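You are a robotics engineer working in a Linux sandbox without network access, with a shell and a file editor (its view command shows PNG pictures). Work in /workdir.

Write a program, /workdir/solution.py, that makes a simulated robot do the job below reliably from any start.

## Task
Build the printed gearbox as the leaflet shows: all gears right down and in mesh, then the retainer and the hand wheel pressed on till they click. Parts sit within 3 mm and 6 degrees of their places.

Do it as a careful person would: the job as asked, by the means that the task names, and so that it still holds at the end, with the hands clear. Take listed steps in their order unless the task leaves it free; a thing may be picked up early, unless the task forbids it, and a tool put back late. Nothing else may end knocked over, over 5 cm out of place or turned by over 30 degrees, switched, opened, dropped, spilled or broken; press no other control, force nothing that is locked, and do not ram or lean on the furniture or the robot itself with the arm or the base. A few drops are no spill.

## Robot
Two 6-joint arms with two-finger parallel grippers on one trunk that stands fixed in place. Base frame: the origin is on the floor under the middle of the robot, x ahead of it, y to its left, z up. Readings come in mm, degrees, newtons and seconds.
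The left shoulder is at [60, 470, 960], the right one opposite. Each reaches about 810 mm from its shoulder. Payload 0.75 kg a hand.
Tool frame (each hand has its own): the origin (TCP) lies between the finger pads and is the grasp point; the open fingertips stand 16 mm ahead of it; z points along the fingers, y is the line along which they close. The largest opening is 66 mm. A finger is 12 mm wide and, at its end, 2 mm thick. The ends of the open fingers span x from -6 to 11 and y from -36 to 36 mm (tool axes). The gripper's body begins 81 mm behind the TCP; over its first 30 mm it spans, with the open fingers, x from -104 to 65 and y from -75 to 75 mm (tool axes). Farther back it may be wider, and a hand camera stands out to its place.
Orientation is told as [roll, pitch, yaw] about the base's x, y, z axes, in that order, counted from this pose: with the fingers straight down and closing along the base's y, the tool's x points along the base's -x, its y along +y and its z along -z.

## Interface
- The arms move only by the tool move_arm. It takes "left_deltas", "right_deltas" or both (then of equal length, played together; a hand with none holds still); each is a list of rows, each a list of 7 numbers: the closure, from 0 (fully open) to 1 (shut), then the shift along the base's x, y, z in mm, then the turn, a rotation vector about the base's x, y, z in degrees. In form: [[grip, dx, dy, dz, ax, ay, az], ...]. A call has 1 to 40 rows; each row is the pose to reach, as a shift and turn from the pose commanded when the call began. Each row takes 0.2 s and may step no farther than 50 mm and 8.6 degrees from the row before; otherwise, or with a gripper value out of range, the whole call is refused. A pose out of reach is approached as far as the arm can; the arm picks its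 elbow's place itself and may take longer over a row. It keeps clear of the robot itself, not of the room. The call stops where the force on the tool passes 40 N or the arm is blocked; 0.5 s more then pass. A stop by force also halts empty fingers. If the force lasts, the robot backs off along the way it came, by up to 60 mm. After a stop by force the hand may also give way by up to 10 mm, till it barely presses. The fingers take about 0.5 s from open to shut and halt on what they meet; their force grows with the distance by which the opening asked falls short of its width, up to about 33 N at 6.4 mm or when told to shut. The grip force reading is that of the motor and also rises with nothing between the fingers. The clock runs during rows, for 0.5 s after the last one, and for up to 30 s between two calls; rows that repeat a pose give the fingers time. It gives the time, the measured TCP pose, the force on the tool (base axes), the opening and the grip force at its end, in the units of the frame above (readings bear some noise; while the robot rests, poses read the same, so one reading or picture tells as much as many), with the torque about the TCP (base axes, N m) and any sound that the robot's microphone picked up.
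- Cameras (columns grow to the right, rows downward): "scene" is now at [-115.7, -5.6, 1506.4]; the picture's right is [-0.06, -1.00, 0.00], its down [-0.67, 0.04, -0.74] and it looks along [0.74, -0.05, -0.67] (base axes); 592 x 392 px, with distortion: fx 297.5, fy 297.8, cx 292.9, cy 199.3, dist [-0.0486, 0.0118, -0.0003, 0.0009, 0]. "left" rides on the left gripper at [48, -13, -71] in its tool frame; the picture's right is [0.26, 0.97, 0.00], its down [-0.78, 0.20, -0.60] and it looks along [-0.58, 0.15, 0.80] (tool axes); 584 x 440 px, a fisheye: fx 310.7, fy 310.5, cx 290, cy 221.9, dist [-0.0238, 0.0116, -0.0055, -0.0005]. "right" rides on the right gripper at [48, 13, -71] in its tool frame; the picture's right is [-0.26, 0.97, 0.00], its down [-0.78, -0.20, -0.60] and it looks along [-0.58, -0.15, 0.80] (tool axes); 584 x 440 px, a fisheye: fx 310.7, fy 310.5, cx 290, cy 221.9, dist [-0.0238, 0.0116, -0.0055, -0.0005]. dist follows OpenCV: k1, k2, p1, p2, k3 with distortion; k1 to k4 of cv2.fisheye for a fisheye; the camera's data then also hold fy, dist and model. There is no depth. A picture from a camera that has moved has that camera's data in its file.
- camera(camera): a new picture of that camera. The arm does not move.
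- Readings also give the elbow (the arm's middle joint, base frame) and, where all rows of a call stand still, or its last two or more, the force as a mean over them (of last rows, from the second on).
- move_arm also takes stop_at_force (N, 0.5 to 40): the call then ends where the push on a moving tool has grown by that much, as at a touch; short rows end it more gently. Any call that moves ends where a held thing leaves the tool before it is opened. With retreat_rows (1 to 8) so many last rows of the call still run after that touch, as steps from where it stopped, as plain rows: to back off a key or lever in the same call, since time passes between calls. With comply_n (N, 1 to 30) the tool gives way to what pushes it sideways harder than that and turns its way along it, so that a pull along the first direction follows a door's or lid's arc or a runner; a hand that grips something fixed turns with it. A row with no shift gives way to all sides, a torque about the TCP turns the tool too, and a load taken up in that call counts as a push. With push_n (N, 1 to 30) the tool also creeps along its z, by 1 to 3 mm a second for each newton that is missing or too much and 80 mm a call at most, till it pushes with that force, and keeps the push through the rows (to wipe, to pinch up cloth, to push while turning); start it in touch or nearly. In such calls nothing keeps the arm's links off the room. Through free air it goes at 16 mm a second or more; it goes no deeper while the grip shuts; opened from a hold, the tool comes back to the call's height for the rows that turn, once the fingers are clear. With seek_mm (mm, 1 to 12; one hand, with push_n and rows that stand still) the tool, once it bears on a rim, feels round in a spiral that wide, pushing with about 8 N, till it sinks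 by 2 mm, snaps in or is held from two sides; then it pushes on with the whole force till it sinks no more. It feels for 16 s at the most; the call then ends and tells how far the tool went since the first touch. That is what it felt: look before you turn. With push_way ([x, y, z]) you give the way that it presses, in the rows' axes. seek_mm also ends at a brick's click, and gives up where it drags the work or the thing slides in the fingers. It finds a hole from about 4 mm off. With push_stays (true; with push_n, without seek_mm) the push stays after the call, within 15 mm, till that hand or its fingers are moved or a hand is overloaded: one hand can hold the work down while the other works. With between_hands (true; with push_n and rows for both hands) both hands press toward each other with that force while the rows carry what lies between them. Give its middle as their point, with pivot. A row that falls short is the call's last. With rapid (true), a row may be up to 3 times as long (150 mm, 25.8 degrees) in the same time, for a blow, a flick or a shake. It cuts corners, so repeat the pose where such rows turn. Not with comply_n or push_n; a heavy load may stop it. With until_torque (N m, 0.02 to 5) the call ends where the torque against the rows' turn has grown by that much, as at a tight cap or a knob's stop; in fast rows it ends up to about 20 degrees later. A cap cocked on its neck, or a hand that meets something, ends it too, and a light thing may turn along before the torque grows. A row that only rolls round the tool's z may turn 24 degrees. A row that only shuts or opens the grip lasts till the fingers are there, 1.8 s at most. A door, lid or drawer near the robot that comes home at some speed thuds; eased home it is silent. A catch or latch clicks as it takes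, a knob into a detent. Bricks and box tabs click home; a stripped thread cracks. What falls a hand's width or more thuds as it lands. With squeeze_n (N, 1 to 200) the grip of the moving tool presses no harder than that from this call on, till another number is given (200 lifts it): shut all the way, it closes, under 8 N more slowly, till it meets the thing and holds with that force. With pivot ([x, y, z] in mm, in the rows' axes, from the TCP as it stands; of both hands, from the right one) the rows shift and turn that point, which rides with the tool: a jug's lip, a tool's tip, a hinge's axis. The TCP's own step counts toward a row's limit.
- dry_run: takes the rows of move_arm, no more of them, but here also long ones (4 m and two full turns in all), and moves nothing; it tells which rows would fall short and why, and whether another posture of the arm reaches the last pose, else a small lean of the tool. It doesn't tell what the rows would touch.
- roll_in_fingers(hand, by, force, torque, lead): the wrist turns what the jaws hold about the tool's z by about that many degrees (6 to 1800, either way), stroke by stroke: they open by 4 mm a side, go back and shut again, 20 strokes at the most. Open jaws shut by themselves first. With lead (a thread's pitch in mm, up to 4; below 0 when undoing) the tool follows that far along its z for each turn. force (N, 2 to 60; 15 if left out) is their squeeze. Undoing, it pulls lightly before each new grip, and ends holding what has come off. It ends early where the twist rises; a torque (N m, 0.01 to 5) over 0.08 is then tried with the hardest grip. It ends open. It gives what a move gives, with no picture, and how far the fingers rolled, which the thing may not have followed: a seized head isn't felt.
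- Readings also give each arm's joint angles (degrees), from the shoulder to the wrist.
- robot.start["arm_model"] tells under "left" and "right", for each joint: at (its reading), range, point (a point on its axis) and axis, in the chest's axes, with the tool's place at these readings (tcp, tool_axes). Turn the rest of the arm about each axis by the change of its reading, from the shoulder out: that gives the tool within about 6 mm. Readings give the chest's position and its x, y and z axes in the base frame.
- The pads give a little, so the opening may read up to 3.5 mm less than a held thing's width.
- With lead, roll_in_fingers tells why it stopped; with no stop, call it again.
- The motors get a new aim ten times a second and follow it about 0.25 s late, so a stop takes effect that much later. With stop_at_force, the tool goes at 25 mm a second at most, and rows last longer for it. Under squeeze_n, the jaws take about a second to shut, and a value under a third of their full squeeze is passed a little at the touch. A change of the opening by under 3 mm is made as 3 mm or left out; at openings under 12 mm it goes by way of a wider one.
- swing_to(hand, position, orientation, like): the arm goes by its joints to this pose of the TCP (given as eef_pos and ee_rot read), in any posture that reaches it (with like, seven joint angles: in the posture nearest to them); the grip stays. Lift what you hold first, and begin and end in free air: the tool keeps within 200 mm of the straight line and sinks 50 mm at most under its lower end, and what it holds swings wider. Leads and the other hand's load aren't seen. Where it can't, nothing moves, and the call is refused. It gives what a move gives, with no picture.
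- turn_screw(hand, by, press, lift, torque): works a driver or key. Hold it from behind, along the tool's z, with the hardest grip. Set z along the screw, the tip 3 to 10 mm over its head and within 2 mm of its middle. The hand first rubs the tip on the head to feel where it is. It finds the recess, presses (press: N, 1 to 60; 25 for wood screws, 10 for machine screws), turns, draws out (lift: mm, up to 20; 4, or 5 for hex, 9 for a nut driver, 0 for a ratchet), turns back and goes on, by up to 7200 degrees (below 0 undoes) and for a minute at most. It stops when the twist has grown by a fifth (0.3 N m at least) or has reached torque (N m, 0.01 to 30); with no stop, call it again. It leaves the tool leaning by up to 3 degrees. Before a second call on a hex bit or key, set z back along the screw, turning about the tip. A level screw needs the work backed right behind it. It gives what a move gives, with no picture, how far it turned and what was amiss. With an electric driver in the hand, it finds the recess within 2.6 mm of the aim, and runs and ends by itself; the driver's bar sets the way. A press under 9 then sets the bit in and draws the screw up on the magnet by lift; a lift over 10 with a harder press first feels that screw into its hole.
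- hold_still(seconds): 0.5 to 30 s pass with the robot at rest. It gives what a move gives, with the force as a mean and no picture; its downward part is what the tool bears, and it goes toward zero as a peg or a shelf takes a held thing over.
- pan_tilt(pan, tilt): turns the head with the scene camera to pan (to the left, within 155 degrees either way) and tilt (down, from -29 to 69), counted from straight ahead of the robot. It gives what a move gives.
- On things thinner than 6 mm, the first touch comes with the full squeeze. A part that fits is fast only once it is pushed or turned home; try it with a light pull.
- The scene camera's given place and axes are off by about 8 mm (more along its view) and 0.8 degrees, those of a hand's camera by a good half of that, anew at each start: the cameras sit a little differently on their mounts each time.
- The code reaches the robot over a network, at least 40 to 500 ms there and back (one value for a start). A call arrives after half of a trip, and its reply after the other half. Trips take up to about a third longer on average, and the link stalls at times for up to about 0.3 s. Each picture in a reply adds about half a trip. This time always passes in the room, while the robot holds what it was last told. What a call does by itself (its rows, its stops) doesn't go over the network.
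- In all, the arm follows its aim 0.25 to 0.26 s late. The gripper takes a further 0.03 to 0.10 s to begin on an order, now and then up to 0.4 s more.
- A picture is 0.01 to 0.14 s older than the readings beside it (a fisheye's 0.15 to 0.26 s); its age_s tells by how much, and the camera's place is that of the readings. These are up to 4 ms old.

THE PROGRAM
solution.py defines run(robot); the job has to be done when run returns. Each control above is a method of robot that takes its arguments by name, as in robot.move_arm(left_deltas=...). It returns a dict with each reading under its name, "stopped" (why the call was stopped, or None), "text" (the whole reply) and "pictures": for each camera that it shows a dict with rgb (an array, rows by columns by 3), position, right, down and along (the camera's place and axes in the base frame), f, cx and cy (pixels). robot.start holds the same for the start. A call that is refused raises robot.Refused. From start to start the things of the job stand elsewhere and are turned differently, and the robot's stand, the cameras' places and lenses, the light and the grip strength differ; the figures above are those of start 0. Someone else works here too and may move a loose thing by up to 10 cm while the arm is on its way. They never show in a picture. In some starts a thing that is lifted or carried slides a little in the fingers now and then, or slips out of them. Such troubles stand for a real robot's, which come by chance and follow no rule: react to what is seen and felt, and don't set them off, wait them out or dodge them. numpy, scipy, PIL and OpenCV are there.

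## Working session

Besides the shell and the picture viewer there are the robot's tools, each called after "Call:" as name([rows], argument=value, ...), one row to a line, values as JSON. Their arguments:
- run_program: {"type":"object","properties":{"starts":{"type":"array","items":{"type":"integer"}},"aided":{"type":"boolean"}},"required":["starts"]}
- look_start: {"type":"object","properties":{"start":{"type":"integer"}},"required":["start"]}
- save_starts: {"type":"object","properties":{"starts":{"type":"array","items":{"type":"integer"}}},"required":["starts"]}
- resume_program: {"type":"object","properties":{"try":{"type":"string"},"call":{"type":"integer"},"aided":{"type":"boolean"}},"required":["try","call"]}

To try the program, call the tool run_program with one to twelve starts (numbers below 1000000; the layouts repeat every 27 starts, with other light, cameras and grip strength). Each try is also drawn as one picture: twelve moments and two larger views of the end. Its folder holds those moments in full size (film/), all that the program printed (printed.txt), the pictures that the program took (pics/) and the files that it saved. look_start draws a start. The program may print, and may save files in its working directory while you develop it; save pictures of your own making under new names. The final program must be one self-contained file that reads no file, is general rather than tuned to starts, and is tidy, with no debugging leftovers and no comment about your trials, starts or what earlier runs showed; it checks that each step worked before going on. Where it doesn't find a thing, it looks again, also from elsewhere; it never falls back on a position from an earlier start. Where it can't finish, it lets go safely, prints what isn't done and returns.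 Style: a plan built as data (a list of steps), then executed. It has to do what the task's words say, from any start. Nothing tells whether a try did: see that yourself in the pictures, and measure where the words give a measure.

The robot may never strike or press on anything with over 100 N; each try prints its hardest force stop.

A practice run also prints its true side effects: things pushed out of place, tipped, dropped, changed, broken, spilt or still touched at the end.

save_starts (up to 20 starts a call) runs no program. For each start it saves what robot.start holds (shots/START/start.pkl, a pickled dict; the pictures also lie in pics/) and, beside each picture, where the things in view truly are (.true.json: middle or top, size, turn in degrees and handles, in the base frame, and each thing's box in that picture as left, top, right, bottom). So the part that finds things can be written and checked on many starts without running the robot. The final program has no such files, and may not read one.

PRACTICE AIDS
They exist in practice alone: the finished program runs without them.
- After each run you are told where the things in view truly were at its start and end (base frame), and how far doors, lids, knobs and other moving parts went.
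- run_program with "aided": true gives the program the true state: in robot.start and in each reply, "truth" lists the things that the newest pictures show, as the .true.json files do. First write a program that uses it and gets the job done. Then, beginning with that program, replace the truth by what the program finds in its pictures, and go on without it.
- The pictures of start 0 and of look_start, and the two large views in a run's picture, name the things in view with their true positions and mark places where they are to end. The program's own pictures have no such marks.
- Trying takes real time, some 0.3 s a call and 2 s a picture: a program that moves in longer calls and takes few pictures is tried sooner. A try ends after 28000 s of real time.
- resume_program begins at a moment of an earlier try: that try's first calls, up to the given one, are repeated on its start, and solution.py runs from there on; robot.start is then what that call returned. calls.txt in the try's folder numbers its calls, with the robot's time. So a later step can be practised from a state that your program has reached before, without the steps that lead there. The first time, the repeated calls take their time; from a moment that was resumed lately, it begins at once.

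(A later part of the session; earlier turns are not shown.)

Call:
run_program(starts=[1000,1001,1002,1003,1004,1005,1006,1007,1008,1009,1010,1011])

```text
start 1000: the program ran to its end; ended at 541 s after 276 calls; force stops 0; side effects: none; picture: runs/036_start1000/film.png
truly, at the start (base frame, mm): sun gear middle [407.0, 220.0, 769.0], turned -25.0 degrees; planet gear middle [406.0, -37.0, 757.0], turned 81.0 degrees; planet gear middle [472.0, -155.0, 762.0], turned -73.0 degrees; planet gear middle [628.0, -65.0, 762.0], turned -56.0 degrees; ring gear middle [596.0, 201.0, 757.0], turned 78.0 degrees; three-armed retainer middle [600.0, -157.0, 763.0], turned -70.0 degrees; hand wheel middle [471.0, 181.0, 759.0], turned -136.0 degrees; gearbox base middle [555.0, 40.0, 771.0], turned -90.0 degrees; gearbox kit board middle [550.0, 40.0, 745.0], turned -90.0 degrees; folded teal t-shirt middle [522.0, -400.0, 792.0], turned -90.0 degrees
truly, at the end (base frame, mm): sun gear middle [556.0, 45.0, 789.0], turned -47.0 degrees; planet gear middle [586.0, 43.0, 772.0], turned 117.0 degrees; planet gear middle [542.0, 71.0, 772.0], turned -34.0 degrees; planet gear middle [540.0, 20.0, 772.0], turned -3.0 degrees; ring gear middle [556.0, 44.0, 767.0], turned 32.0 degrees; three-armed retainer middle [551.0, 55.0, 788.0], turned 27.0 degrees; hand wheel middle [556.0, 45.0, 816.0], turned -133.0 degrees; folded teal t-shirt middle [522.0, -400.0, 792.0], turned -90.0 degrees; folded teal t-shirt middle [533.0, -401.0, 771.0], turned -89.0 degrees; folded teal t-shirt middle [524.0, -398.0, 750.0], turned -91.0 degrees; teal t-shirt middle [565.0, 523.0, 779.0], its own corners (two of the hem, then the upper outer ends) [[561.0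, 443.0, 746.0], [542.0, 519.0, 745.0], [664.0, 540.0, 745.0], [492.0, 463.0, 747.0]], the middle of its top edge [618.0, 614.0, 745.0], 17% lying open; washing tub middle [575.0, 515.0, 770.0], turned 0.0 degrees; gearbox base middle [556.0, 45.0, 771.0], turned -93.0 degrees; gearbox kit board middle [550.0, 40.0, 745.0], turned -90.0 degrees
The gearbox is built.

start 1001: the program ran to its end; ended at 571 s after 260 calls; force stops 0; side effects: none; picture: runs/036_start1001/film.png
truly, at the start (base frame, mm): sun gear middle [439.0, 141.0, 779.0], turned 23.0 degrees; planet gear middle [384.0, -176.0, 752.0], turned 31.0 degrees; planet gear middle [472.0, -255.0, 762.0], turned -73.0 degrees; planet gear middle [628.0, -165.0, 762.0], turned -56.0 degrees; ring gear middle [581.0, 100.0, 757.0], turned 87.0 degrees; three-armed retainer middle [600.0, -256.0, 763.0], turned -70.0 degrees; hand wheel middle [476.0, 76.0, 759.0], turned -113.0 degrees; gearbox base middle [555.0, -60.0, 771.0], turned -90.0 degrees; gearbox kit board middle [550.0, -60.0, 745.0], turned -90.0 degrees; folded teal t-shirt middle [522.0, -500.0, 792.0], turned -90.0 degrees; folded teal t-shirt middle [533.0, -501.0, 771.0], turned -89.0 degrees; folded teal t-shirt middle [525.0, -497.0, 750.0], turned -91.0 degrees
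truly, at the end (base frame, mm): sun gear middle [555.0, -60.0, 789.0], turned 22.0 degrees; planet gear middle [585.0, -61.0, 772.0], turned 49.0 degrees; planet gear middle [540.0, -86.0, 772.0], turned -68.0 degrees; planet gear middle [541.0, -34.0, 772.0], turned -70.0 degrees; ring gear middle [556.0, -60.0, 767.0], turned 51.0 degrees; three-armed retainer middle [566.0, -60.0, 788.0], turned -91.0 degrees; hand wheel middle [555.0, -60.0, 816.0], turned -113.0 degrees; teal t-shirt middle [565.0, 424.0, 779.0], its own corners (two of the hem, then the upper outer ends) [[560.0, 343.0, 746.0], [542.0, 419.0, 745.0], [663.0, 440.0, 745.0], [492.0, 363.0, 747.0]], the middle of its top edge [618.0, 514.0, 745.0], 17% lying open; folded teal t-shirt middle [522.0, -500.0, 792.0], turned -90.0 degrees; washing tub middle [575.0, 415.0, 770.0], turned 0.0 degrees; folded teal t-shirt middle [533.0, -501.0, 771.0], turned -89.0 degrees; folded teal t-shirt middle [525.0, -497.0, 750.0], turned -91.0 degrees; gearbox base middle [555.0, -60.0, 771.0], turned -91.0 degrees; gearbox kit board middle [550.0, -60.0, 745.0], turned -90.0 degrees
The gearbox is built.

start 1002: the program ran to its end; ended at 516 s after 269 calls; force stops 0; side effects: none; picture: runs/036_start1002/film.png
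truly, at the start (base frame, mm): sun gear middle [437.0, 183.0, 779.0], turned 179.0 degrees; planet gear middle [405.0, -97.0, 752.0], turned 91.0 degrees; planet gear middle [472.0, -205.0, 762.0], turned -73.0 degrees; planet gear middle [628.0, -115.0, 762.0], turned -56.0 degrees; ring gear middle [606.0, 140.0, 757.0], turned -78.0 degrees; three-armed retainer middle [600.0, -206.0, 763.0], turned -70.0 degrees; hand wheel middle [503.0, 115.0, 759.0], turned 8.0 degrees; gearbox base middle [555.0, -10.0, 771.0], turned -90.0 degrees; gearbox kit board middle [550.0, -10.0, 745.0], turned -90.0 degrees; teal t-shirt middle [565.0, 474.0, 779.0], its own corners (two of the hem, then the upper outer ends) [[560.0, 393.0, 746.0], [542.0, 469.0, 745.0], [663.0, 490.0, 745.0], [492.0, 413.0, 747.0]], the middle of its top edge [618.0, 564.0, 745.0], 17% lying open; washing tub middle [575.0, 465.0, 770.0], turned 0.0 degrees; folded teal t-shirt middle [522.0, -450.0, 792.0], turned -90.0 degrees; folded teal t-shirt middle [533.0, -451.0, 771.0], turned -89.0 degrees; folded teal t-shirt middle [525.0, -447.0, 750.0], turned -91.0 degrees
truly, at the end (base frame, mm): sun gear middle [561.0, -13.0, 789.0], turned 147.0 degrees; planet gear middle [545.0, 12.0, 772.0], turned 142.0 degrees; planet gear middle [590.0, -12.0, 772.0], turned 22.0 degrees; planet gear middle [547.0, -40.0, 772.0], turned -6.0 degrees; ring gear middle [561.0, -14.0, 767.0], turned -76.0 degrees; three-armed retainer middle [555.0, -4.0, 788.0], turned 32.0 degrees; hand wheel middle [561.0, -13.0, 816.0], turned 31.0 degrees; folded teal t-shirt middle [522.0, -450.0, 792.0], turned -90.0 degrees; folded teal t-shirt middle [533.0, -451.0, 771.0], turned -89.0 degrees; folded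 teal t-shirt middle [525.0, -447.0, 750.0], turned -91.0 degrees; teal t-shirt middle [565.0, 474.0, 779.0], its own corners (two of the hem, then the upper outer ends) [[560.0, 393.0, 746.0], [542.0, 469.0, 745.0], [663.0, 490.0, 745.0], [492.0, 413.0, 747.0]], the middle of its top edge [618.0, 564.0, 745.0], 17% lying open; washing tub middle [575.0, 465.0, 770.0], turned 0.0 degrees; gearbox base middle [560.0, -13.0, 771.0], turned -88.0 degrees
The gearbox is built.

start 1003: the program ran to its end; ended at 559 s after 310 calls; force stops 0; side effects: none; picture: runs/036_start1003/film.png
truly, at the start (base frame, mm): sun gear middle [472.0, 145.0, 779.0], turned -79.0 degrees; planet gear middle [375.0, -169.0, 752.0], turned 71.0 degrees; planet gear middle [472.0, -255.0, 762.0], turned -73.0 degrees; planet gear middle [628.0, -165.0, 762.0], turned -56.0 degrees; ring gear middle [620.0, 154.0, 757.0], turned -177.0 degrees; three-armed retainer middle [600.0, -257.0, 763.0], turned -70.0 degrees; hand wheel middle [433.0, 87.0, 759.0], turned 127.0 degrees; folded teal t-shirt middle [522.0, -500.0, 792.0], turned -90.0 degrees; folded teal t-shirt middle [533.0, -501.0, 771.0], turned -89.0 degrees; folded teal t-shirt middle [524.0, -498.0, 750.0], turned -91.0 degrees
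truly, at the end (base frame, mm): sun gear middle [558.0, -61.0, 789.0], turned -119.0 degrees; planet gear middle [589.0, -60.0, 772.0], turned 109.0 degrees; planet gear middle [544.0, -87.0, 772.0], turned -16.0 degrees; planet gear middle [543.0, -35.0, 772.0], turned -74.0 degrees; ring gear middle [558.0, -60.0, 767.0], turned 121.0 degrees; three-armed retainer middle [569.0, -60.0, 788.0], turned -89.0 degrees; hand wheel middle [558.0, -61.0, 816.0], turned 116.0 degrees; teal t-shirt middle [565.0, 423.0, 779.0], its own corners (two of the hem, then the upper outer ends) [[561.0, 343.0, 746.0], [542.0, 419.0, 745.0], [664.0, 440.0, 745.0], [492.0, 363.0, 747.0]], the middle of its top edge [618.0, 514.0, 745.0], 17% lying open; folded teal t-shirt middle [522.0, -500.0, 792.0], turned -90.0 degrees; washing tub middle [575.0, 415.0, 770.0], turned 0.0 degrees; folded teal t-shirt middle [533.0, -501.0, 771.0], turned -89.0 degrees; folded teal t-shirt middle [524.0, -498.0, 750.0], turned -91.0 degrees; gearbox base middle [559.0, -61.0, 771.0], turned -89.0 degrees; boxed spool middle [350.0, 746.0, 1055.0], turned 0.0 degrees; gearbox kit board middle [550.0, -60.0, 745.0], turned -90.0 degrees; boxed spool middle [435.0, 754.0, 1055.0], turned 0.0 degrees
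The gearbox is built.

start 1004: the program ran to its end; ended at 587 s after 270 calls; force stops 0; side effects: none; picture: runs/036_start1004/film.png
truly, at the start (base frame, mm): sun gear middle [402.0, 118.0, 773.0], turned -120.0 degrees; planet gear middle [429.0, -155.0, 762.0], turned 93.0 degrees; planet gear middle [472.0, -255.0, 762.0], turned -73.0 degrees; planet gear middle [628.0, -165.0, 762.0], turned -56.0 degrees; ring gear middle [631.0, 107.0, 757.0], turned -8.0 degrees; three-armed retainer middle [600.0, -257.0, 763.0], turned -70.0 degrees; hand wheel middle [495.0, 62.0, 759.0], turned 101.0 degrees; gearbox base middle [555.0, -60.0, 771.0], turned -90.0 degrees; gearbox kit board middle [550.0, -60.0, 745.0], turned -90.0 degrees
truly, at the end (base frame, mm): sun gear middle [558.0, -59.0, 789.0], turned -117.0 degrees; planet gear middle [587.0, -59.0, 772.0], turned 101.0 degrees; planet gear middle [543.0, -85.0, 772.0], turned -77.0 degrees; planet gear middle [543.0, -33.0, 772.0], turned -76.0 degrees; ring gear middle [557.0, -59.0, 767.0], turned -22.0 degrees; three-armed retainer middle [569.0, -59.0, 788.0], turned -90.0 degrees; hand wheel middle [558.0, -59.0, 816.0], turned 86.0 degrees; folded teal t-shirt middle [522.0, -500.0, 792.0], turned -90.0 degrees; teal t-shirt middle [565.0, 423.0, 779.0], its own corners (two of the hem, then the upper outer ends) [[561.0, 343.0, 746.0], [542.0, 419.0, 745.0], [664.0, 440.0, 745.0], [492.0, 363.0, 747.0]], the middle of its top edge [618.0, 514.0, 745.0], 17% lying open; folded teal t-shirt middle [533.0, -501.0, 771.0], turned -89.0 degrees; washing tub middle [575.0, 415.0, 770.0], turned 0.0 degrees; folded teal t-shirt middle [524.0, -498.0, 750.0],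 turned -91.0 degrees; gearbox base middle [558.0, -59.0, 771.0], turned -90.0 degrees; gearbox kit board middle [550.0, -60.0, 745.0], turned -90.0 degrees
The gearbox is built.

start 1005: the program ran to its end; ended at 528 s after 267 calls; force stops 0; side effects: none; picture: runs/036_start1005/film.png
truly, at the start (base frame, mm): sun gear middle [472.0, 145.0, 779.0], turned -79.0 degrees; planet gear middle [407.0, -176.0, 752.0], turned -172.0 degrees; planet gear middle [472.0, -255.0, 762.0], turned -73.0 degrees; planet gear middle [628.0, -165.0, 762.0], turned -56.0 degrees; ring gear middle [599.0, 147.0, 757.0], turned -84.0 degrees; three-armed retainer middle [600.0, -256.0, 763.0], turned -70.0 degrees; hand wheel middle [416.0, 77.0, 756.0], turned -146.0 degrees; gearbox base middle [555.0, -60.0, 771.0], turned -90.0 degrees; gearbox kit board middle [550.0, -60.0, 745.0], turned -90.0 degrees
truly, at the end (base frame, mm): sun gear middle [556.0, -61.0, 789.0], turned -113.0 degrees; planet gear middle [540.0, -86.0, 772.0], turned -145.0 degrees; planet gear middle [586.0, -61.0, 772.0], turned -56.0 degrees; planet gear middle [541.0, -34.0, 772.0], turned -83.0 degrees; ring gear middle [555.0, -61.0, 767.0], turned -144.0 degrees; three-armed retainer middle [567.0, -61.0, 788.0], turned -91.0 degrees; hand wheel middle [556.0, -61.0, 816.0], turned -29.0 degrees; teal t-shirt middle [565.0, 424.0, 779.0], its own corners (two of the hem, then the upper outer ends) [[560.0, 343.0, 746.0], [542.0, 419.0, 745.0], [663.0, 440.0, 745.0], [492.0, 363.0, 747.0]], the middle of its top edge [618.0, 514.0, 745.0], 17% lying open; folded teal t-shirt middle [522.0, -500.0, 792.0], turned -90.0 degrees; folded teal t-shirt middle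 [533.0, -501.0, 771.0], turned -89.0 degrees; washing tub middle [575.0, 415.0, 770.0], turned 0.0 degrees; folded teal t-shirt middle [525.0, -497.0, 750.0], turned -91.0 degrees; gearbox base middle [556.0, -60.0, 771.0], turned -91.0 degrees; gearbox kit board middle [550.0, -60.0, 745.0], turned -90.0 degrees; boxed spool middle [520.0, 754.0, 1055.0], turned 0.0 degrees
The gearbox is built.

start 1006: the program ran to its end; ended at 678 s after 344 calls; force stops 0; side effects: none; picture: runs/036_start1006/film.png
truly, at the start (base frame, mm): sun gear middle [352.0, 129.0, 752.0], turned -46.0 degrees; planet gear middle [475.0, -175.0, 762.0], turned -90.0 degrees; planet gear middle [472.0, -255.0, 762.0], turned -73.0 degrees; planet gear middle [628.0, -165.0, 762.0], turned -56.0 degrees; ring gear middle [621.0, 87.0, 757.0], turned 25.0 degrees; three-armed retainer middle [600.0, -257.0, 763.0], turned -70.0 degrees; hand wheel middle [427.0, 55.0, 759.0], turned 147.0 degrees; gearbox base middle [555.0, -60.0, 771.0], turned -90.0 degrees; gearbox kit board middle [550.0, -60.0, 745.0], turned -90.0 degrees
truly, at the end (base frame, mm): sun gear middle [556.0, -63.0, 789.0], turned -123.0 degrees; planet gear middle [586.0, -64.0, 772.0], turned -80.0 degrees; planet gear middle [540.0, -87.0, 772.0], turned -80.0 degrees; planet gear middle [543.0, -36.0, 772.0], turned -80.0 degrees; ring gear middle [556.0, -62.0, 767.0], turned 16.0 degrees; three-armed retainer middle [567.0, -63.0, 788.0], turned -93.0 degrees; hand wheel middle [556.0, -63.0, 816.0], turned 143.0 degrees; teal t-shirt middle [565.0, 423.0, 779.0], its own corners (two of the hem, then the upper outer ends) [[561.0, 343.0, 746.0], [542.0, 419.0, 745.0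], [664.0, 440.0, 745.0], [492.0, 363.0, 747.0]], the middle of its top edge [618.0, 514.0, 745.0], 17% lying open; folded teal t-shirt middle [522.0, -500.0, 792.0], turned -90.0 degrees; washing tub middle [575.0, 415.0, 770.0], turned 0.0 degrees; folded teal t-shirt middle [533.0, -501.0, 771.0], turned -89.0 degrees; folded teal t-shirt middle [524.0, -498.0, 750.0], turned -91.0 degrees; gearbox base middle [556.0, -62.0, 771.0], turned -93.0 degrees; gearbox kit board middle [550.0, -60.0, 745.0], turned -90.0 degrees
The gearbox is built.

start 1007: the program ran to its end; ended at 554 s after 276 calls; force stops 0; side effects: none; picture: runs/036_start1007/film.png
truly, at the start (base frame, mm): sun gear middle [472.0, 145.0, 779.0], turned -79.0 degrees; planet gear middle [413.0, -167.0, 758.0], turned 143.0 degrees; planet gear middle [472.0, -255.0, 762.0], turned -73.0 degrees; planet gear middle [628.0, -165.0, 762.0], turned -56.0 degrees; ring gear middle [620.0, 150.0, 757.0], turned -34.0 degrees; three-armed retainer middle [600.0, -257.0, 763.0], turned -70.0 degrees; hand wheel middle [429.0, 84.0, 759.0], turned 35.0 degrees; teal t-shirt middle [565.0, 423.0, 779.0], its own corners (two of the hem, then the upper outer ends) [[561.0, 343.0, 746.0], [542.0, 419.0, 745.0], [664.0, 440.0, 745.0], [492.0, 363.0, 747.0]], the middle of its top edge [618.0, 514.0, 745.0], 17% lying open; washing tub middle [575.0, 415.0, 770.0], turned 0.0 degrees; gearbox base middle [555.0, -60.0, 771.0], turned -90.0 degrees; gearbox kit board middle [550.0, -60.0, 745.0], turned -90.0 degrees
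truly, at the end (base frame, mm): sun gear middle [556.0, -60.0, 789.0], turned -121.0 degrees; planet gear middle [540.0, -85.0, 772.0], turned -170.0 degrees; planet gear middle [586.0, -61.0, 772.0], turned -51.0 degrees; planet gear middle [542.0, -33.0, 772.0], turned -79.0 degrees; ring gear middle [555.0, -60.0, 767.0], turned -94.0 degrees; three-armed retainer middle [567.0, -60.0, 788.0], turned -93.0 degrees; hand wheel middle [556.0, -60.0, 816.0], turned 26.0 degrees; teal t-shirt middle [565.0, 423.0, 779.0], its own corners (two of the hem, then the upper outer ends) [[561.0, 343.0, 746.0], [542.0, 419.0, 745.0], [664.0, 440.0, 745.0], [492.0, 363.0, 747.0]], the middle of its top edge [618.0, 514.0, 745.0], 17% lying open; folded teal t-shirt middle [522.0, -500.0, 792.0], turned -90.0 degrees; folded teal t-shirt middle [533.0, -501.0, 771.0], turned -89.0 degrees; washing tub middle [575.0, 415.0, 770.0], turned 0.0 degrees; folded teal t-shirt middle [524.0, -498.0, 750.0], turned -91.0 degrees; gearbox base middle [556.0, -60.0, 771.0], turned -92.0 degrees; boxed spool middle [350.0, 746.0, 1055.0], turned 0.0 degrees; gearbox kit board middle [550.0, -60.0, 745.0], turned -90.0 degrees; boxed spool middle [435.0, 754.0, 1055.0], turned 0.0 degrees
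The gearbox is built.

start 1008: the program ran to its end; ended at 542 s after 278 calls; force stops 0; side effects: none; picture: runs/036_start1008/film.png
truly, at the start (base frame, mm): sun gear middle [472.0, 145.0, 779.0], turned -79.0 degrees; planet gear middle [416.0, -136.0, 759.0], turned -21.0 degrees; planet gear middle [472.0, -255.0, 762.0], turned -73.0 degrees; planet gear middle [628.0, -165.0, 762.0], turned -56.0 degrees; ring gear middle [590.0, 120.0, 757.0], turned -86.0 degrees; three-armed retainer middle [600.0, -257.0, 763.0], turned -70.0 degrees; hand wheel middle [414.0, 95.0, 756.0], turned -168.0 degrees; gearbox base middle [555.0, -60.0, 771.0], turned -90.0 degrees; folded teal t-shirt middle [522.0, -500.0, 792.0], turned -90.0 degrees; gearbox kit board middle [550.0, -60.0, 745.0], turned -90.0 degrees; folded teal t-shirt middle [533.0, -501.0, 771.0], turned -89.0 degrees; folded teal t-shirt middle [524.0, -498.0, 750.0], turned -91.0 degrees; teal t-shirt middle [565.0, 423.0, 779.0], its own corners (two of the hem, then the upper outer ends) [[561.0, 343.0, 746.0], [542.0, 419.0, 745.0], [664.0, 440.0, 745.0], [492.0, 363.0, 747.0]], the middle of its top edge [618.0, 514.0, 745.0], 17% lying open; washing tub middle [575.0, 415.0, 770.0], turned 0.0 degrees
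truly, at the end (base frame, mm): sun gear middle [556.0, -59.0, 789.0], turned -110.0 degrees; planet gear middle [542.0, -85.0, 772.0], turned 10.0 degrees; planet gear middle [586.0, -57.0, 772.0], turned -50.0 degrees; planet gear middle [540.0, -33.0, 772.0], turned -81.0 degrees; ring gear middle [557.0, -57.0, 767.0], turned -120.0 degrees; three-armed retainer middle [567.0, -58.0, 788.0], turned -88.0 degrees; hand wheel middle [556.0, -59.0, 816.0], turned -40.0 degrees; teal t-shirt middle [565.0, 423.0, 779.0], its own corners (two of the hem, then the upper outer ends) [[561.0, 343.0, 746.0], [542.0, 419.0, 745.0], [664.0, 440.0, 745.0], [492.0, 363.0, 747.0]], the middle of its top edge [618.0, 514.0, 745.0], 17% lying open; folded teal t-shirt middle [522.0, -500.0, 792.0], turned -90.0 degrees; folded teal t-shirt middle [533.0, -501.0, 771.0], turned -89.0 degrees; washing tub middle [575.0, 415.0, 770.0], turned 0.0 degrees; folded teal t-shirt middle [524.0, -498.0, 750.0], turned -91.0 degrees; gearbox base middle [556.0, -58.0, 771.0], turned -88.0 degrees; boxed spool middle [350.0, 746.0, 1055.0], turned 0.0 degrees; gearbox kit board middle [550.0, -60.0, 745.0], turned -90.0 degrees; boxed spool middle [435.0, 754.0, 1055.0], turned 0.0 degrees
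The gearbox is built.

start 1009: the program ran to its end; ended at 496 s after 278 calls; force stops 0; side effects: none; picture: runs/036_start1009/film.png
truly, at the start (base frame, mm): sun gear middle [477.0, 114.0, 779.0], turned -4.0 degrees; planet gear middle [439.0, -171.0, 762.0], turned 76.0 degrees; planet gear middle [474.0, -241.0, 762.0], turned 20.0 degrees; planet gear middle [628.0, -165.0, 762.0], turned -56.0 degrees; ring gear middle [571.0, 110.0, 757.0], turned 80.0 degrees; three-armed retainer middle [600.0, -257.0, 763.0], turned -70.0 degrees; hand wheel middle [478.0, 58.0, 759.0], turned -90.0 degrees; gearbox base middle [555.0, -60.0, 771.0], turned -90.0 degrees; gearbox kit board middle [550.0, -60.0, 745.0], turned -90.0 degrees; teal t-shirt middle [565.0, 423.0, 779.0], its own corners (two of the hem, then the upper outer ends) [[561.0, 343.0, 746.0], [542.0, 419.0, 745.0], [664.0, 440.0, 745.0], [492.0, 363.0, 747.0]], the middle of its top edge [618.0, 514.0, 745.0], 17% lying open; washing tub middle [575.0, 415.0, 770.0], turned 0.0 degrees
truly, at the end (base frame, mm): sun gear middle [555.0, -61.0, 789.0], turned -3.0 degrees; planet gear middle [541.0, -35.0, 772.0], turned 77.0 degrees; planet gear middle [540.0, -86.0, 772.0], turned 20.0 degrees; planet gear middle [585.0, -60.0, 772.0], turned -71.0 degrees; ring gear middle [556.0, -60.0, 767.0], turned 42.0 degrees; three-armed retainer middle [566.0, -61.0, 788.0], turned -90.0 degrees; hand wheel middle [555.0, -61.0, 816.0], turned -95.0 degrees; teal t-shirt middle [565.0, 423.0, 779.0], its own corners (two of the hem, then the upper outer ends) [[561.0, 343.0, 746.0], [542.0, 419.0, 745.0], [664.0, 440.0, 745.0], [492.0, 363.0, 747.0]], the middle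 of its top edge [618.0, 514.0, 745.0], 17% lying open; folded teal t-shirt middle [522.0, -500.0, 792.0], turned -90.0 degrees; washing tub middle [575.0, 415.0, 770.0], turned 0.0 degrees; folded teal t-shirt middle [533.0, -501.0, 771.0], turned -89.0 degrees; folded teal t-shirt middle [524.0, -498.0, 750.0], turned -91.0 degrees; gearbox base middle [555.0, -60.0, 771.0], turned -90.0 degrees; boxed spool middle [350.0, 746.0, 1055.0], turned 0.0 degrees; gearbox kit board middle [550.0, -60.0, 745.0], turned -90.0 degrees; boxed spool middle [435.0, 754.0, 1055.0], turned 0.0 degrees
The gearbox is built.

start 1010: the program ran to its end; ended at 555 s after 280 calls; force stops 0; side effects: none; picture: runs/036_start1010/film.png
truly, at the start (base frame, mm): sun gear middle [452.0, 124.0, 779.0], turned -84.0 degrees; planet gear middle [373.0, -165.0, 752.0], turned 155.0 degrees; planet gear middle [445.0, -255.0, 762.0], turned 2.0 degrees; planet gear middle [628.0, -165.0, 762.0], turned -56.0 degrees; ring gear middle [613.0, 106.0, 757.0], turned 167.0 degrees; three-armed retainer middle [605.0, -277.0, 763.0], turned 171.0 degrees; hand wheel middle [437.0, 55.0, 759.0], turned 31.0 degrees; folded teal t-shirt middle [522.0, -500.0, 792.0], turned -90.0 degrees; folded teal t-shirt middle [533.0, -501.0, 771.0], turned -89.0 degrees; folded teal t-shirt middle [525.0, -497.0, 750.0], turned -91.0 degrees; gearbox base middle [555.0, -60.0, 771.0], turned -90.0 degrees; gearbox kit board middle [550.0, -60.0, 745.0], turned -90.0 degrees; teal t-shirt middle [565.0, 424.0, 779.0], its own corners (two of the hem, then the upper outer ends) [[560.0, 343.0, 746.0], [542.0, 419.0, 745.0], [663.0, 440.0, 745.0], [492.0, 363.0, 747.0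]], the middle of its top edge [618.0, 514.0, 745.0], 17% lying open
truly, at the end (base frame, mm): sun gear middle [555.0, -62.0, 789.0], turned -87.0 degrees; planet gear middle [540.0, -87.0, 772.0], turned -172.0 degrees; planet gear middle [585.0, -62.0, 772.0], turned 10.0 degrees; planet gear middle [540.0, -35.0, 772.0], turned -80.0 degrees; ring gear middle [555.0, -62.0, 767.0], turned 158.0 degrees; three-armed retainer middle [566.0, -62.0, 788.0], turned -91.0 degrees; hand wheel middle [555.0, -62.0, 816.0], turned 26.0 degrees; teal t-shirt middle [565.0, 424.0, 779.0], its own corners (two of the hem, then the upper outer ends) [[560.0, 343.0, 746.0], [542.0, 419.0, 745.0], [663.0, 440.0, 745.0], [492.0, 363.0, 747.0]], the middle of its top edge [618.0, 514.0, 745.0], 17% lying open; folded teal t-shirt middle [522.0, -500.0, 792.0], turned -90.0 degrees; folded teal t-shirt middle [533.0, -501.0, 771.0], turned -89.0 degrees; washing tub middle [575.0, 415.0, 770.0], turned 0.0 degrees; folded teal t-shirt middle [525.0, -497.0, 750.0], turned -91.0 degrees; gearbox base middle [555.0, -61.0, 771.0], turned -91.0 degrees; gearbox kit board middle [550.0, -60.0, 745.0], turned -90.0 degrees
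The gearbox is built.

start 1011: the program ran to its end; ended at 559 s after 273 calls; force stops 0; side effects: none; picture: runs/036_start1011/film.png
truly, at the start (base frame, mm): sun gear middle [403.0, 238.0, 773.0], turned -41.0 degrees; planet gear middle [442.0, -74.0, 762.0], turned -126.0 degrees; planet gear middle [459.0, -163.0, 762.0], turned -41.0 degrees; planet gear middle [628.0, -65.0, 762.0], turned -56.0 degrees; ring gear middle [609.0, 230.0, 757.0], turned 125.0 degrees; three-armed retainer middle [600.0, -157.0, 763.0], turned -70.0 degrees; hand wheel middle [491.0, 186.0, 759.0], turned 120.0 degrees; folded teal t-shirt middle [522.0, -400.0, 792.0], turned -90.0 degrees; folded teal t-shirt middle [533.0, -401.0, 771.0], turned -89.0 degrees; folded teal t-shirt middle [524.0, -398.0, 750.0], turned -91.0 degrees; gearbox base middle [555.0, 40.0, 771.0], turned -90.0 degrees; gearbox kit board middle [550.0, 40.0, 745.0], turned -90.0 degrees; teal t-shirt middle [565.0, 523.0, 779.0], its own corners (two of the hem, then the upper outer ends) [[561.0, 443.0, 746.0], [542.0, 519.0, 745.0], [664.0, 540.0, 745.0], [492.0, 463.0, 747.0]], the middle of its top edge [618.0, 614.0, 745.0], 17% lying open
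truly, at the end (base frame, mm): sun gear middle [555.0, 40.0, 789.0], turned -58.0 degrees; planet gear middle [585.0, 40.0, 772.0], turned -78.0 degrees; planet gear middle [540.0, 66.0, 772.0], turned 13.0 degrees; planet gear middle [540.0, 15.0, 772.0], turned -48.0 degrees; ring gear middle [555.0, 40.0, 767.0], turned 99.0 degrees; three-armed retainer middle [550.0, 50.0, 788.0], turned 30.0 degrees; hand wheel middle [555.0, 40.0, 816.0], turned 146.0 degrees; folded teal t-shirt middle [522.0, -400.0, 792.0], turned -90.0 degrees; folded teal t-shirt middle [533.0, -401.0, 771.0], turned -89.0 degrees; folded teal t-shirt middle [524.0, -398.0, 750.0], turned -91.0 degrees; teal t-shirt middle [565.0, 523.0, 779.0], its own corners (two of the hem, then the upper outer ends) [[561.0, 443.0, 746.0], [542.0, 519.0, 745.0], [664.0, 540.0, 745.0], [492.0, 463.0, 747.0]], the middle of its top edge [618.0, 614.0, 745.0], 17% lying open; washing tub middle [575.0, 515.0, 770.0], turned 0.0 degrees; gearbox base middle [555.0, 41.0, 771.0], turned -90.0 degrees; gearbox kit board middle [550.0, 40.0, 745.0], turned -90.0 degrees
The gearbox is built.
```

View /workdir/runs/036_start1006/film.png

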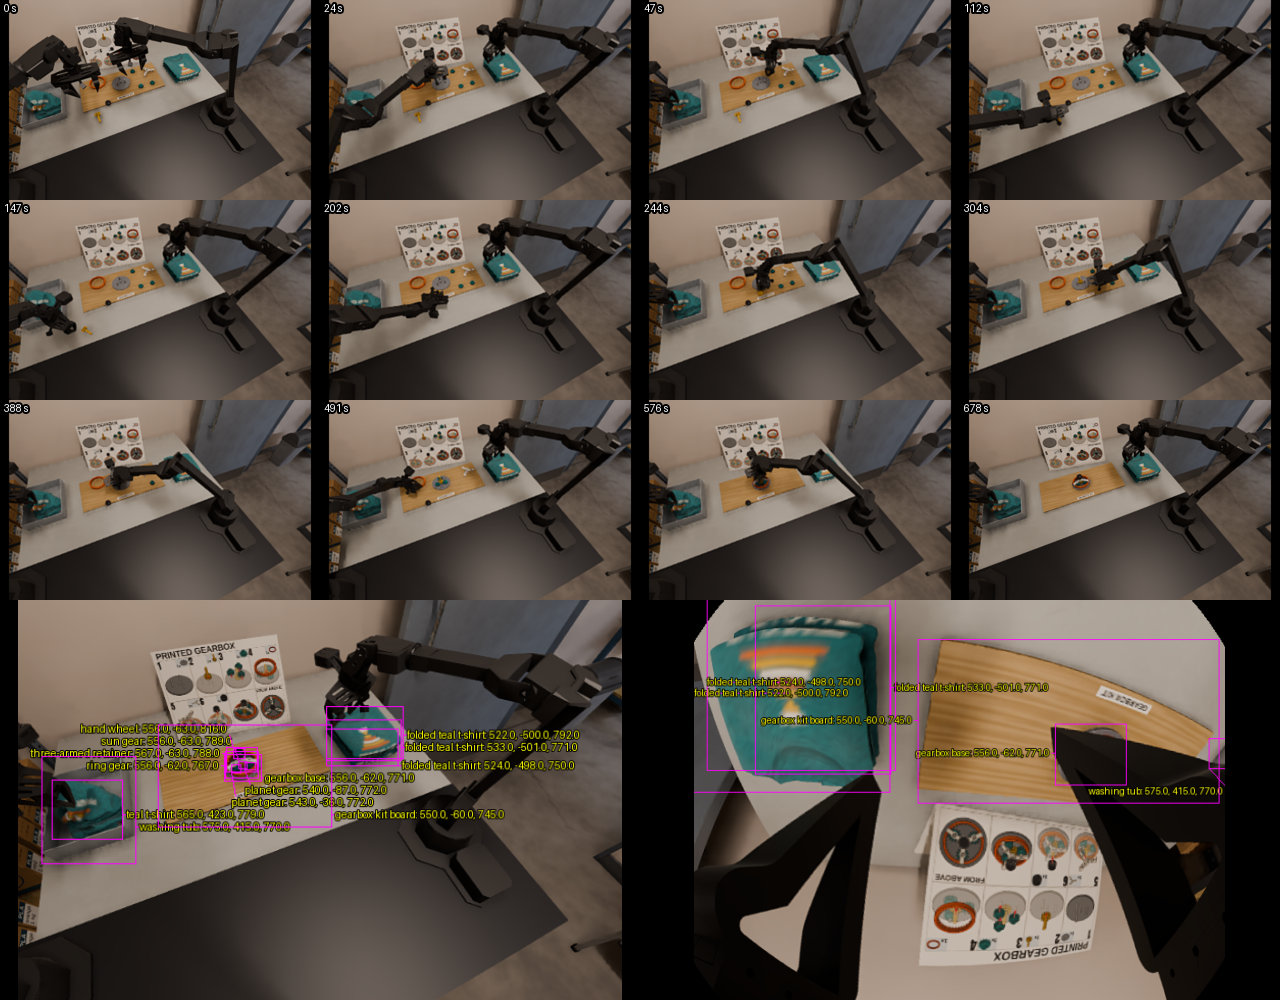

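```bash
cd /workdir; ls runs/036_start1006 runs/036_start1006/film; head -c 2500 runs/036_start1006/calls.txt; echo; for d in runs/036_*; do echo $d $(cat $d/printed.txt | head -3) $(grep -ciE "thud|drop|slip|left the tool|leaves" $d/calls.txt) $(grep -ci click $d/calls.txt); done
```

```text
runs/036_start1006:
calls.txt
film
film.png
pics
printed.txt
solution.py

runs/036_start1006/film:
00_0s.png
01_24s.png
02_47s.png
03_112s.png
04_147s.png
05_202s.png
06_244s.png
07_304s.png
08_388s.png
09_491s.png
10_576s.png
11_678s.png
1 1.6 s move_arm
2 3.3 s swing_to
3 4.9 s move_arm
4 6.7 s swing_to
5 6.8 s camera
6 11.2 s move_arm
7 11.3 s camera
8 16.8 s move_arm
9 20.6 s move_arm
10 20.7 s camera
11 23.7 s move_arm
12 23.8 s camera
13 28.0 s move_arm
14 28.1 s camera
15 31.1 s move_arm
16 31.1 s camera
17 35.5 s move_arm
18 38.7 s move_arm
19 38.8 s camera
20 42.0 s move_arm
21 42.1 s camera
22 46.7 s move_arm
23 46.8 s camera
24 49.8 s move_arm
25 49.9 s camera
26 81.5 s move_arm
27 81.6 s camera
28 90.4 s move_arm
29 94.5 s move_arm
30 94.6 s camera
31 104.3 s move_arm
32 104.4 s camera
33 111.9 s move_arm
34 113.9 s move_arm
35 114.0 s camera
36 116.3 s move_arm
37 116.4 s camera
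38 117.7 s move_arm
39 117.8 s camera
40 120.6 s move_arm
41 122.6 s move_arm
42 122.7 s camera
43 124.5 s move_arm
44 125.3 s swing_to
45 126.9 s move_arm
46 129.1 s move_arm
47 130.9 s move_arm
48 134.9 s move_arm
49 137.1 s move_arm
50 137.2 s camera
51 142.6 s move_arm
52 142.7 s camera
53 147.2 s move_arm
54 147.2 s camera
55 151.3 s move_arm
56 151.4 s camera
57 162.4 s move_arm
58 162.5 s camera
59 170.2 s move_arm
60 173.6 s move_arm
61 173.7 s camera
62 176.0 s move_arm
63 176.1 s camera
64 177.4 s move_arm
65 177.5 s camera
66 179.9 s move_arm
67 181.9 s move_arm
68 182.0 s camera
69 191.2 s move_arm
70 195.4 s move_arm
71 195.5 s camera
72 197.4 s move_arm
73 198.6 s move_arm
74 199.8 s move_arm
75 200.6 s swing_to
76 202.2 s move_arm
77 204.4 s move_arm
78 212.5 s move_arm
79 215.6 s move_arm
80 215.7 s camera
81 222.7 s move_arm
82 226.5 s move_arm
83 226.6 s camera
84 230.8 s move_arm
85 232.4 s move_arm
86 232.5 s camera
87 234.8 s move_arm
88 234.9 s camera
89 242.4 s move_arm
90 244.4 s move_arm
91 244.4 s camera
92 248.1 s move_arm
93 248.2 s camera
94 250.2 s move_arm
95 250.3 s camera
96 251.8 s move_arm
97 251.9 s camera
98 253.3 s move_arm
99 254.4 s move_arm
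100 255.8 s move_arm
101 257.1 s move_arm
102 258.3 s move_arm
103 258.4 s camera
104 259.9 s move_arm
105 261.3 s move_arm
106 262.1 s swing_to
107 262.2 s camera
108 264.2 s move_arm
109 266.4 s move_arm
110 269.6 s move_arm
111 271.8 s move_arm
112 271.9 s camera
113 287.6 s move_arm
114 287.7 s camera
115 295.3 s move_arm
116 297.1 s move_arm
117 297.2 s camera
118 299.6 s move_arm
119 299.6 s camera
120 302.2 s move_arm
121 304.2 s move_arm
122 304.3 s camera
123 309.4 s move_arm
124 309.5 s camera
125 311.5 s move_arm
126 311.6 s camera
127 312.9 s move_arm
128 313.0 s camera
129 314.4 s move_arm
130 314.5 s camera
131 3
runs/036_start1000 The gearbox is built. 0 0
runs/036_start1001 The gearbox is built. 0 0
runs/036_start1002 The gearbox is built. 0 0
runs/036_start1003 The gearbox is built. 0 0
runs/036_start1004 The gearbox is built. 0 0
runs/036_start1005 The gearbox is built. 0 0
runs/036_start1006 The gearbox is built. 0 0
runs/036_start1007 The gearbox is built. 0 0
runs/036_start1008 The gearbox is built. 0 0
runs/036_start1009 The gearbox is built. 0 0
runs/036_start1010 The gearbox is built. 0 0
runs/036_start1011 The gearbox is built. 0 0
```

```bash
cd /workdir; ls runs/036_start1003/pics | tail -8; python3 - <<'E'
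import glob, cv2, numpy as np, os
tiles=[]
for d in sorted(glob.glob('runs/036_*')):
    ps=sorted(p for p in glob.glob(d+'/pics/*.png') if 'scene' not in p)
    im=cv2.imread(ps[-1]); im=cv2.resize(im,(400,301))
    cv2.putText(im,d[-4:]+' '+os.path.basename(ps[-1]),(5,18),0,0.5,(0,255,255),1)
    tiles.append(im)
cv2.imwrite('dev/final_ends.png',np.vstack([np.hstack(tiles[i:i+4]) for i in (0,4,8)]))
for d in sorted(glob.glob('runs/036_*')):
    L=[l.split() for l in open(d+'/calls.txt')]
    print(d, len(L), 'swing_to at', [l[1] for l in L if l[3]=='swing_to'])
E
cmp solution.py runs/036_start1003/solution.py && echo same
```

```text
323_right.json
323_right.png
329_right.json
329_right.png
332_right.json
332_right.png
344_right.json
344_right.png
runs/036_start1000 276 swing_to at ['3.0', '6.6', '307.4', '466.6', '525.3']
runs/036_start1001 260 swing_to at ['3.4', '6.9', '491.4', '542.4', '554.1']
runs/036_start1002 269 swing_to at ['2.8', '5.8', '186.4', '448.4', '502.4']
runs/036_start1003 310 swing_to at ['3.1', '6.8', '189.9', '200.4', '354.1', '492.9', '544.5']
runs/036_start1004 270 swing_to at ['3.5', '7.1', '279.6', '512.0', '570.1']
runs/036_start1005 267 swing_to at ['3.2', '6.2', '443.5', '512.8']
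runs/036_start1006 344 swing_to at ['3.3', '6.7', '125.3', '200.6', '262.1', '555.5', '558.5', '581.1', '593.9', '663.5']
runs/036_start1007 276 swing_to at ['3.1', '6.5', '128.2', '482.8', '538.4']
runs/036_start1008 278 swing_to at ['3.0', '6.6', '459.1', '527.7']
runs/036_start1009 278 swing_to at ['3.0', '6.0', '106.0', '111.9', '425.7', '465.0', '482.6']
runs/036_start1010 280 swing_to at ['3.2', '7.0', '135.2', '274.1', '356.6', '488.9', '539.8']
runs/036_start1011 273 swing_to at ['3.1', '6.7', '478.9', '543.3']
same
```

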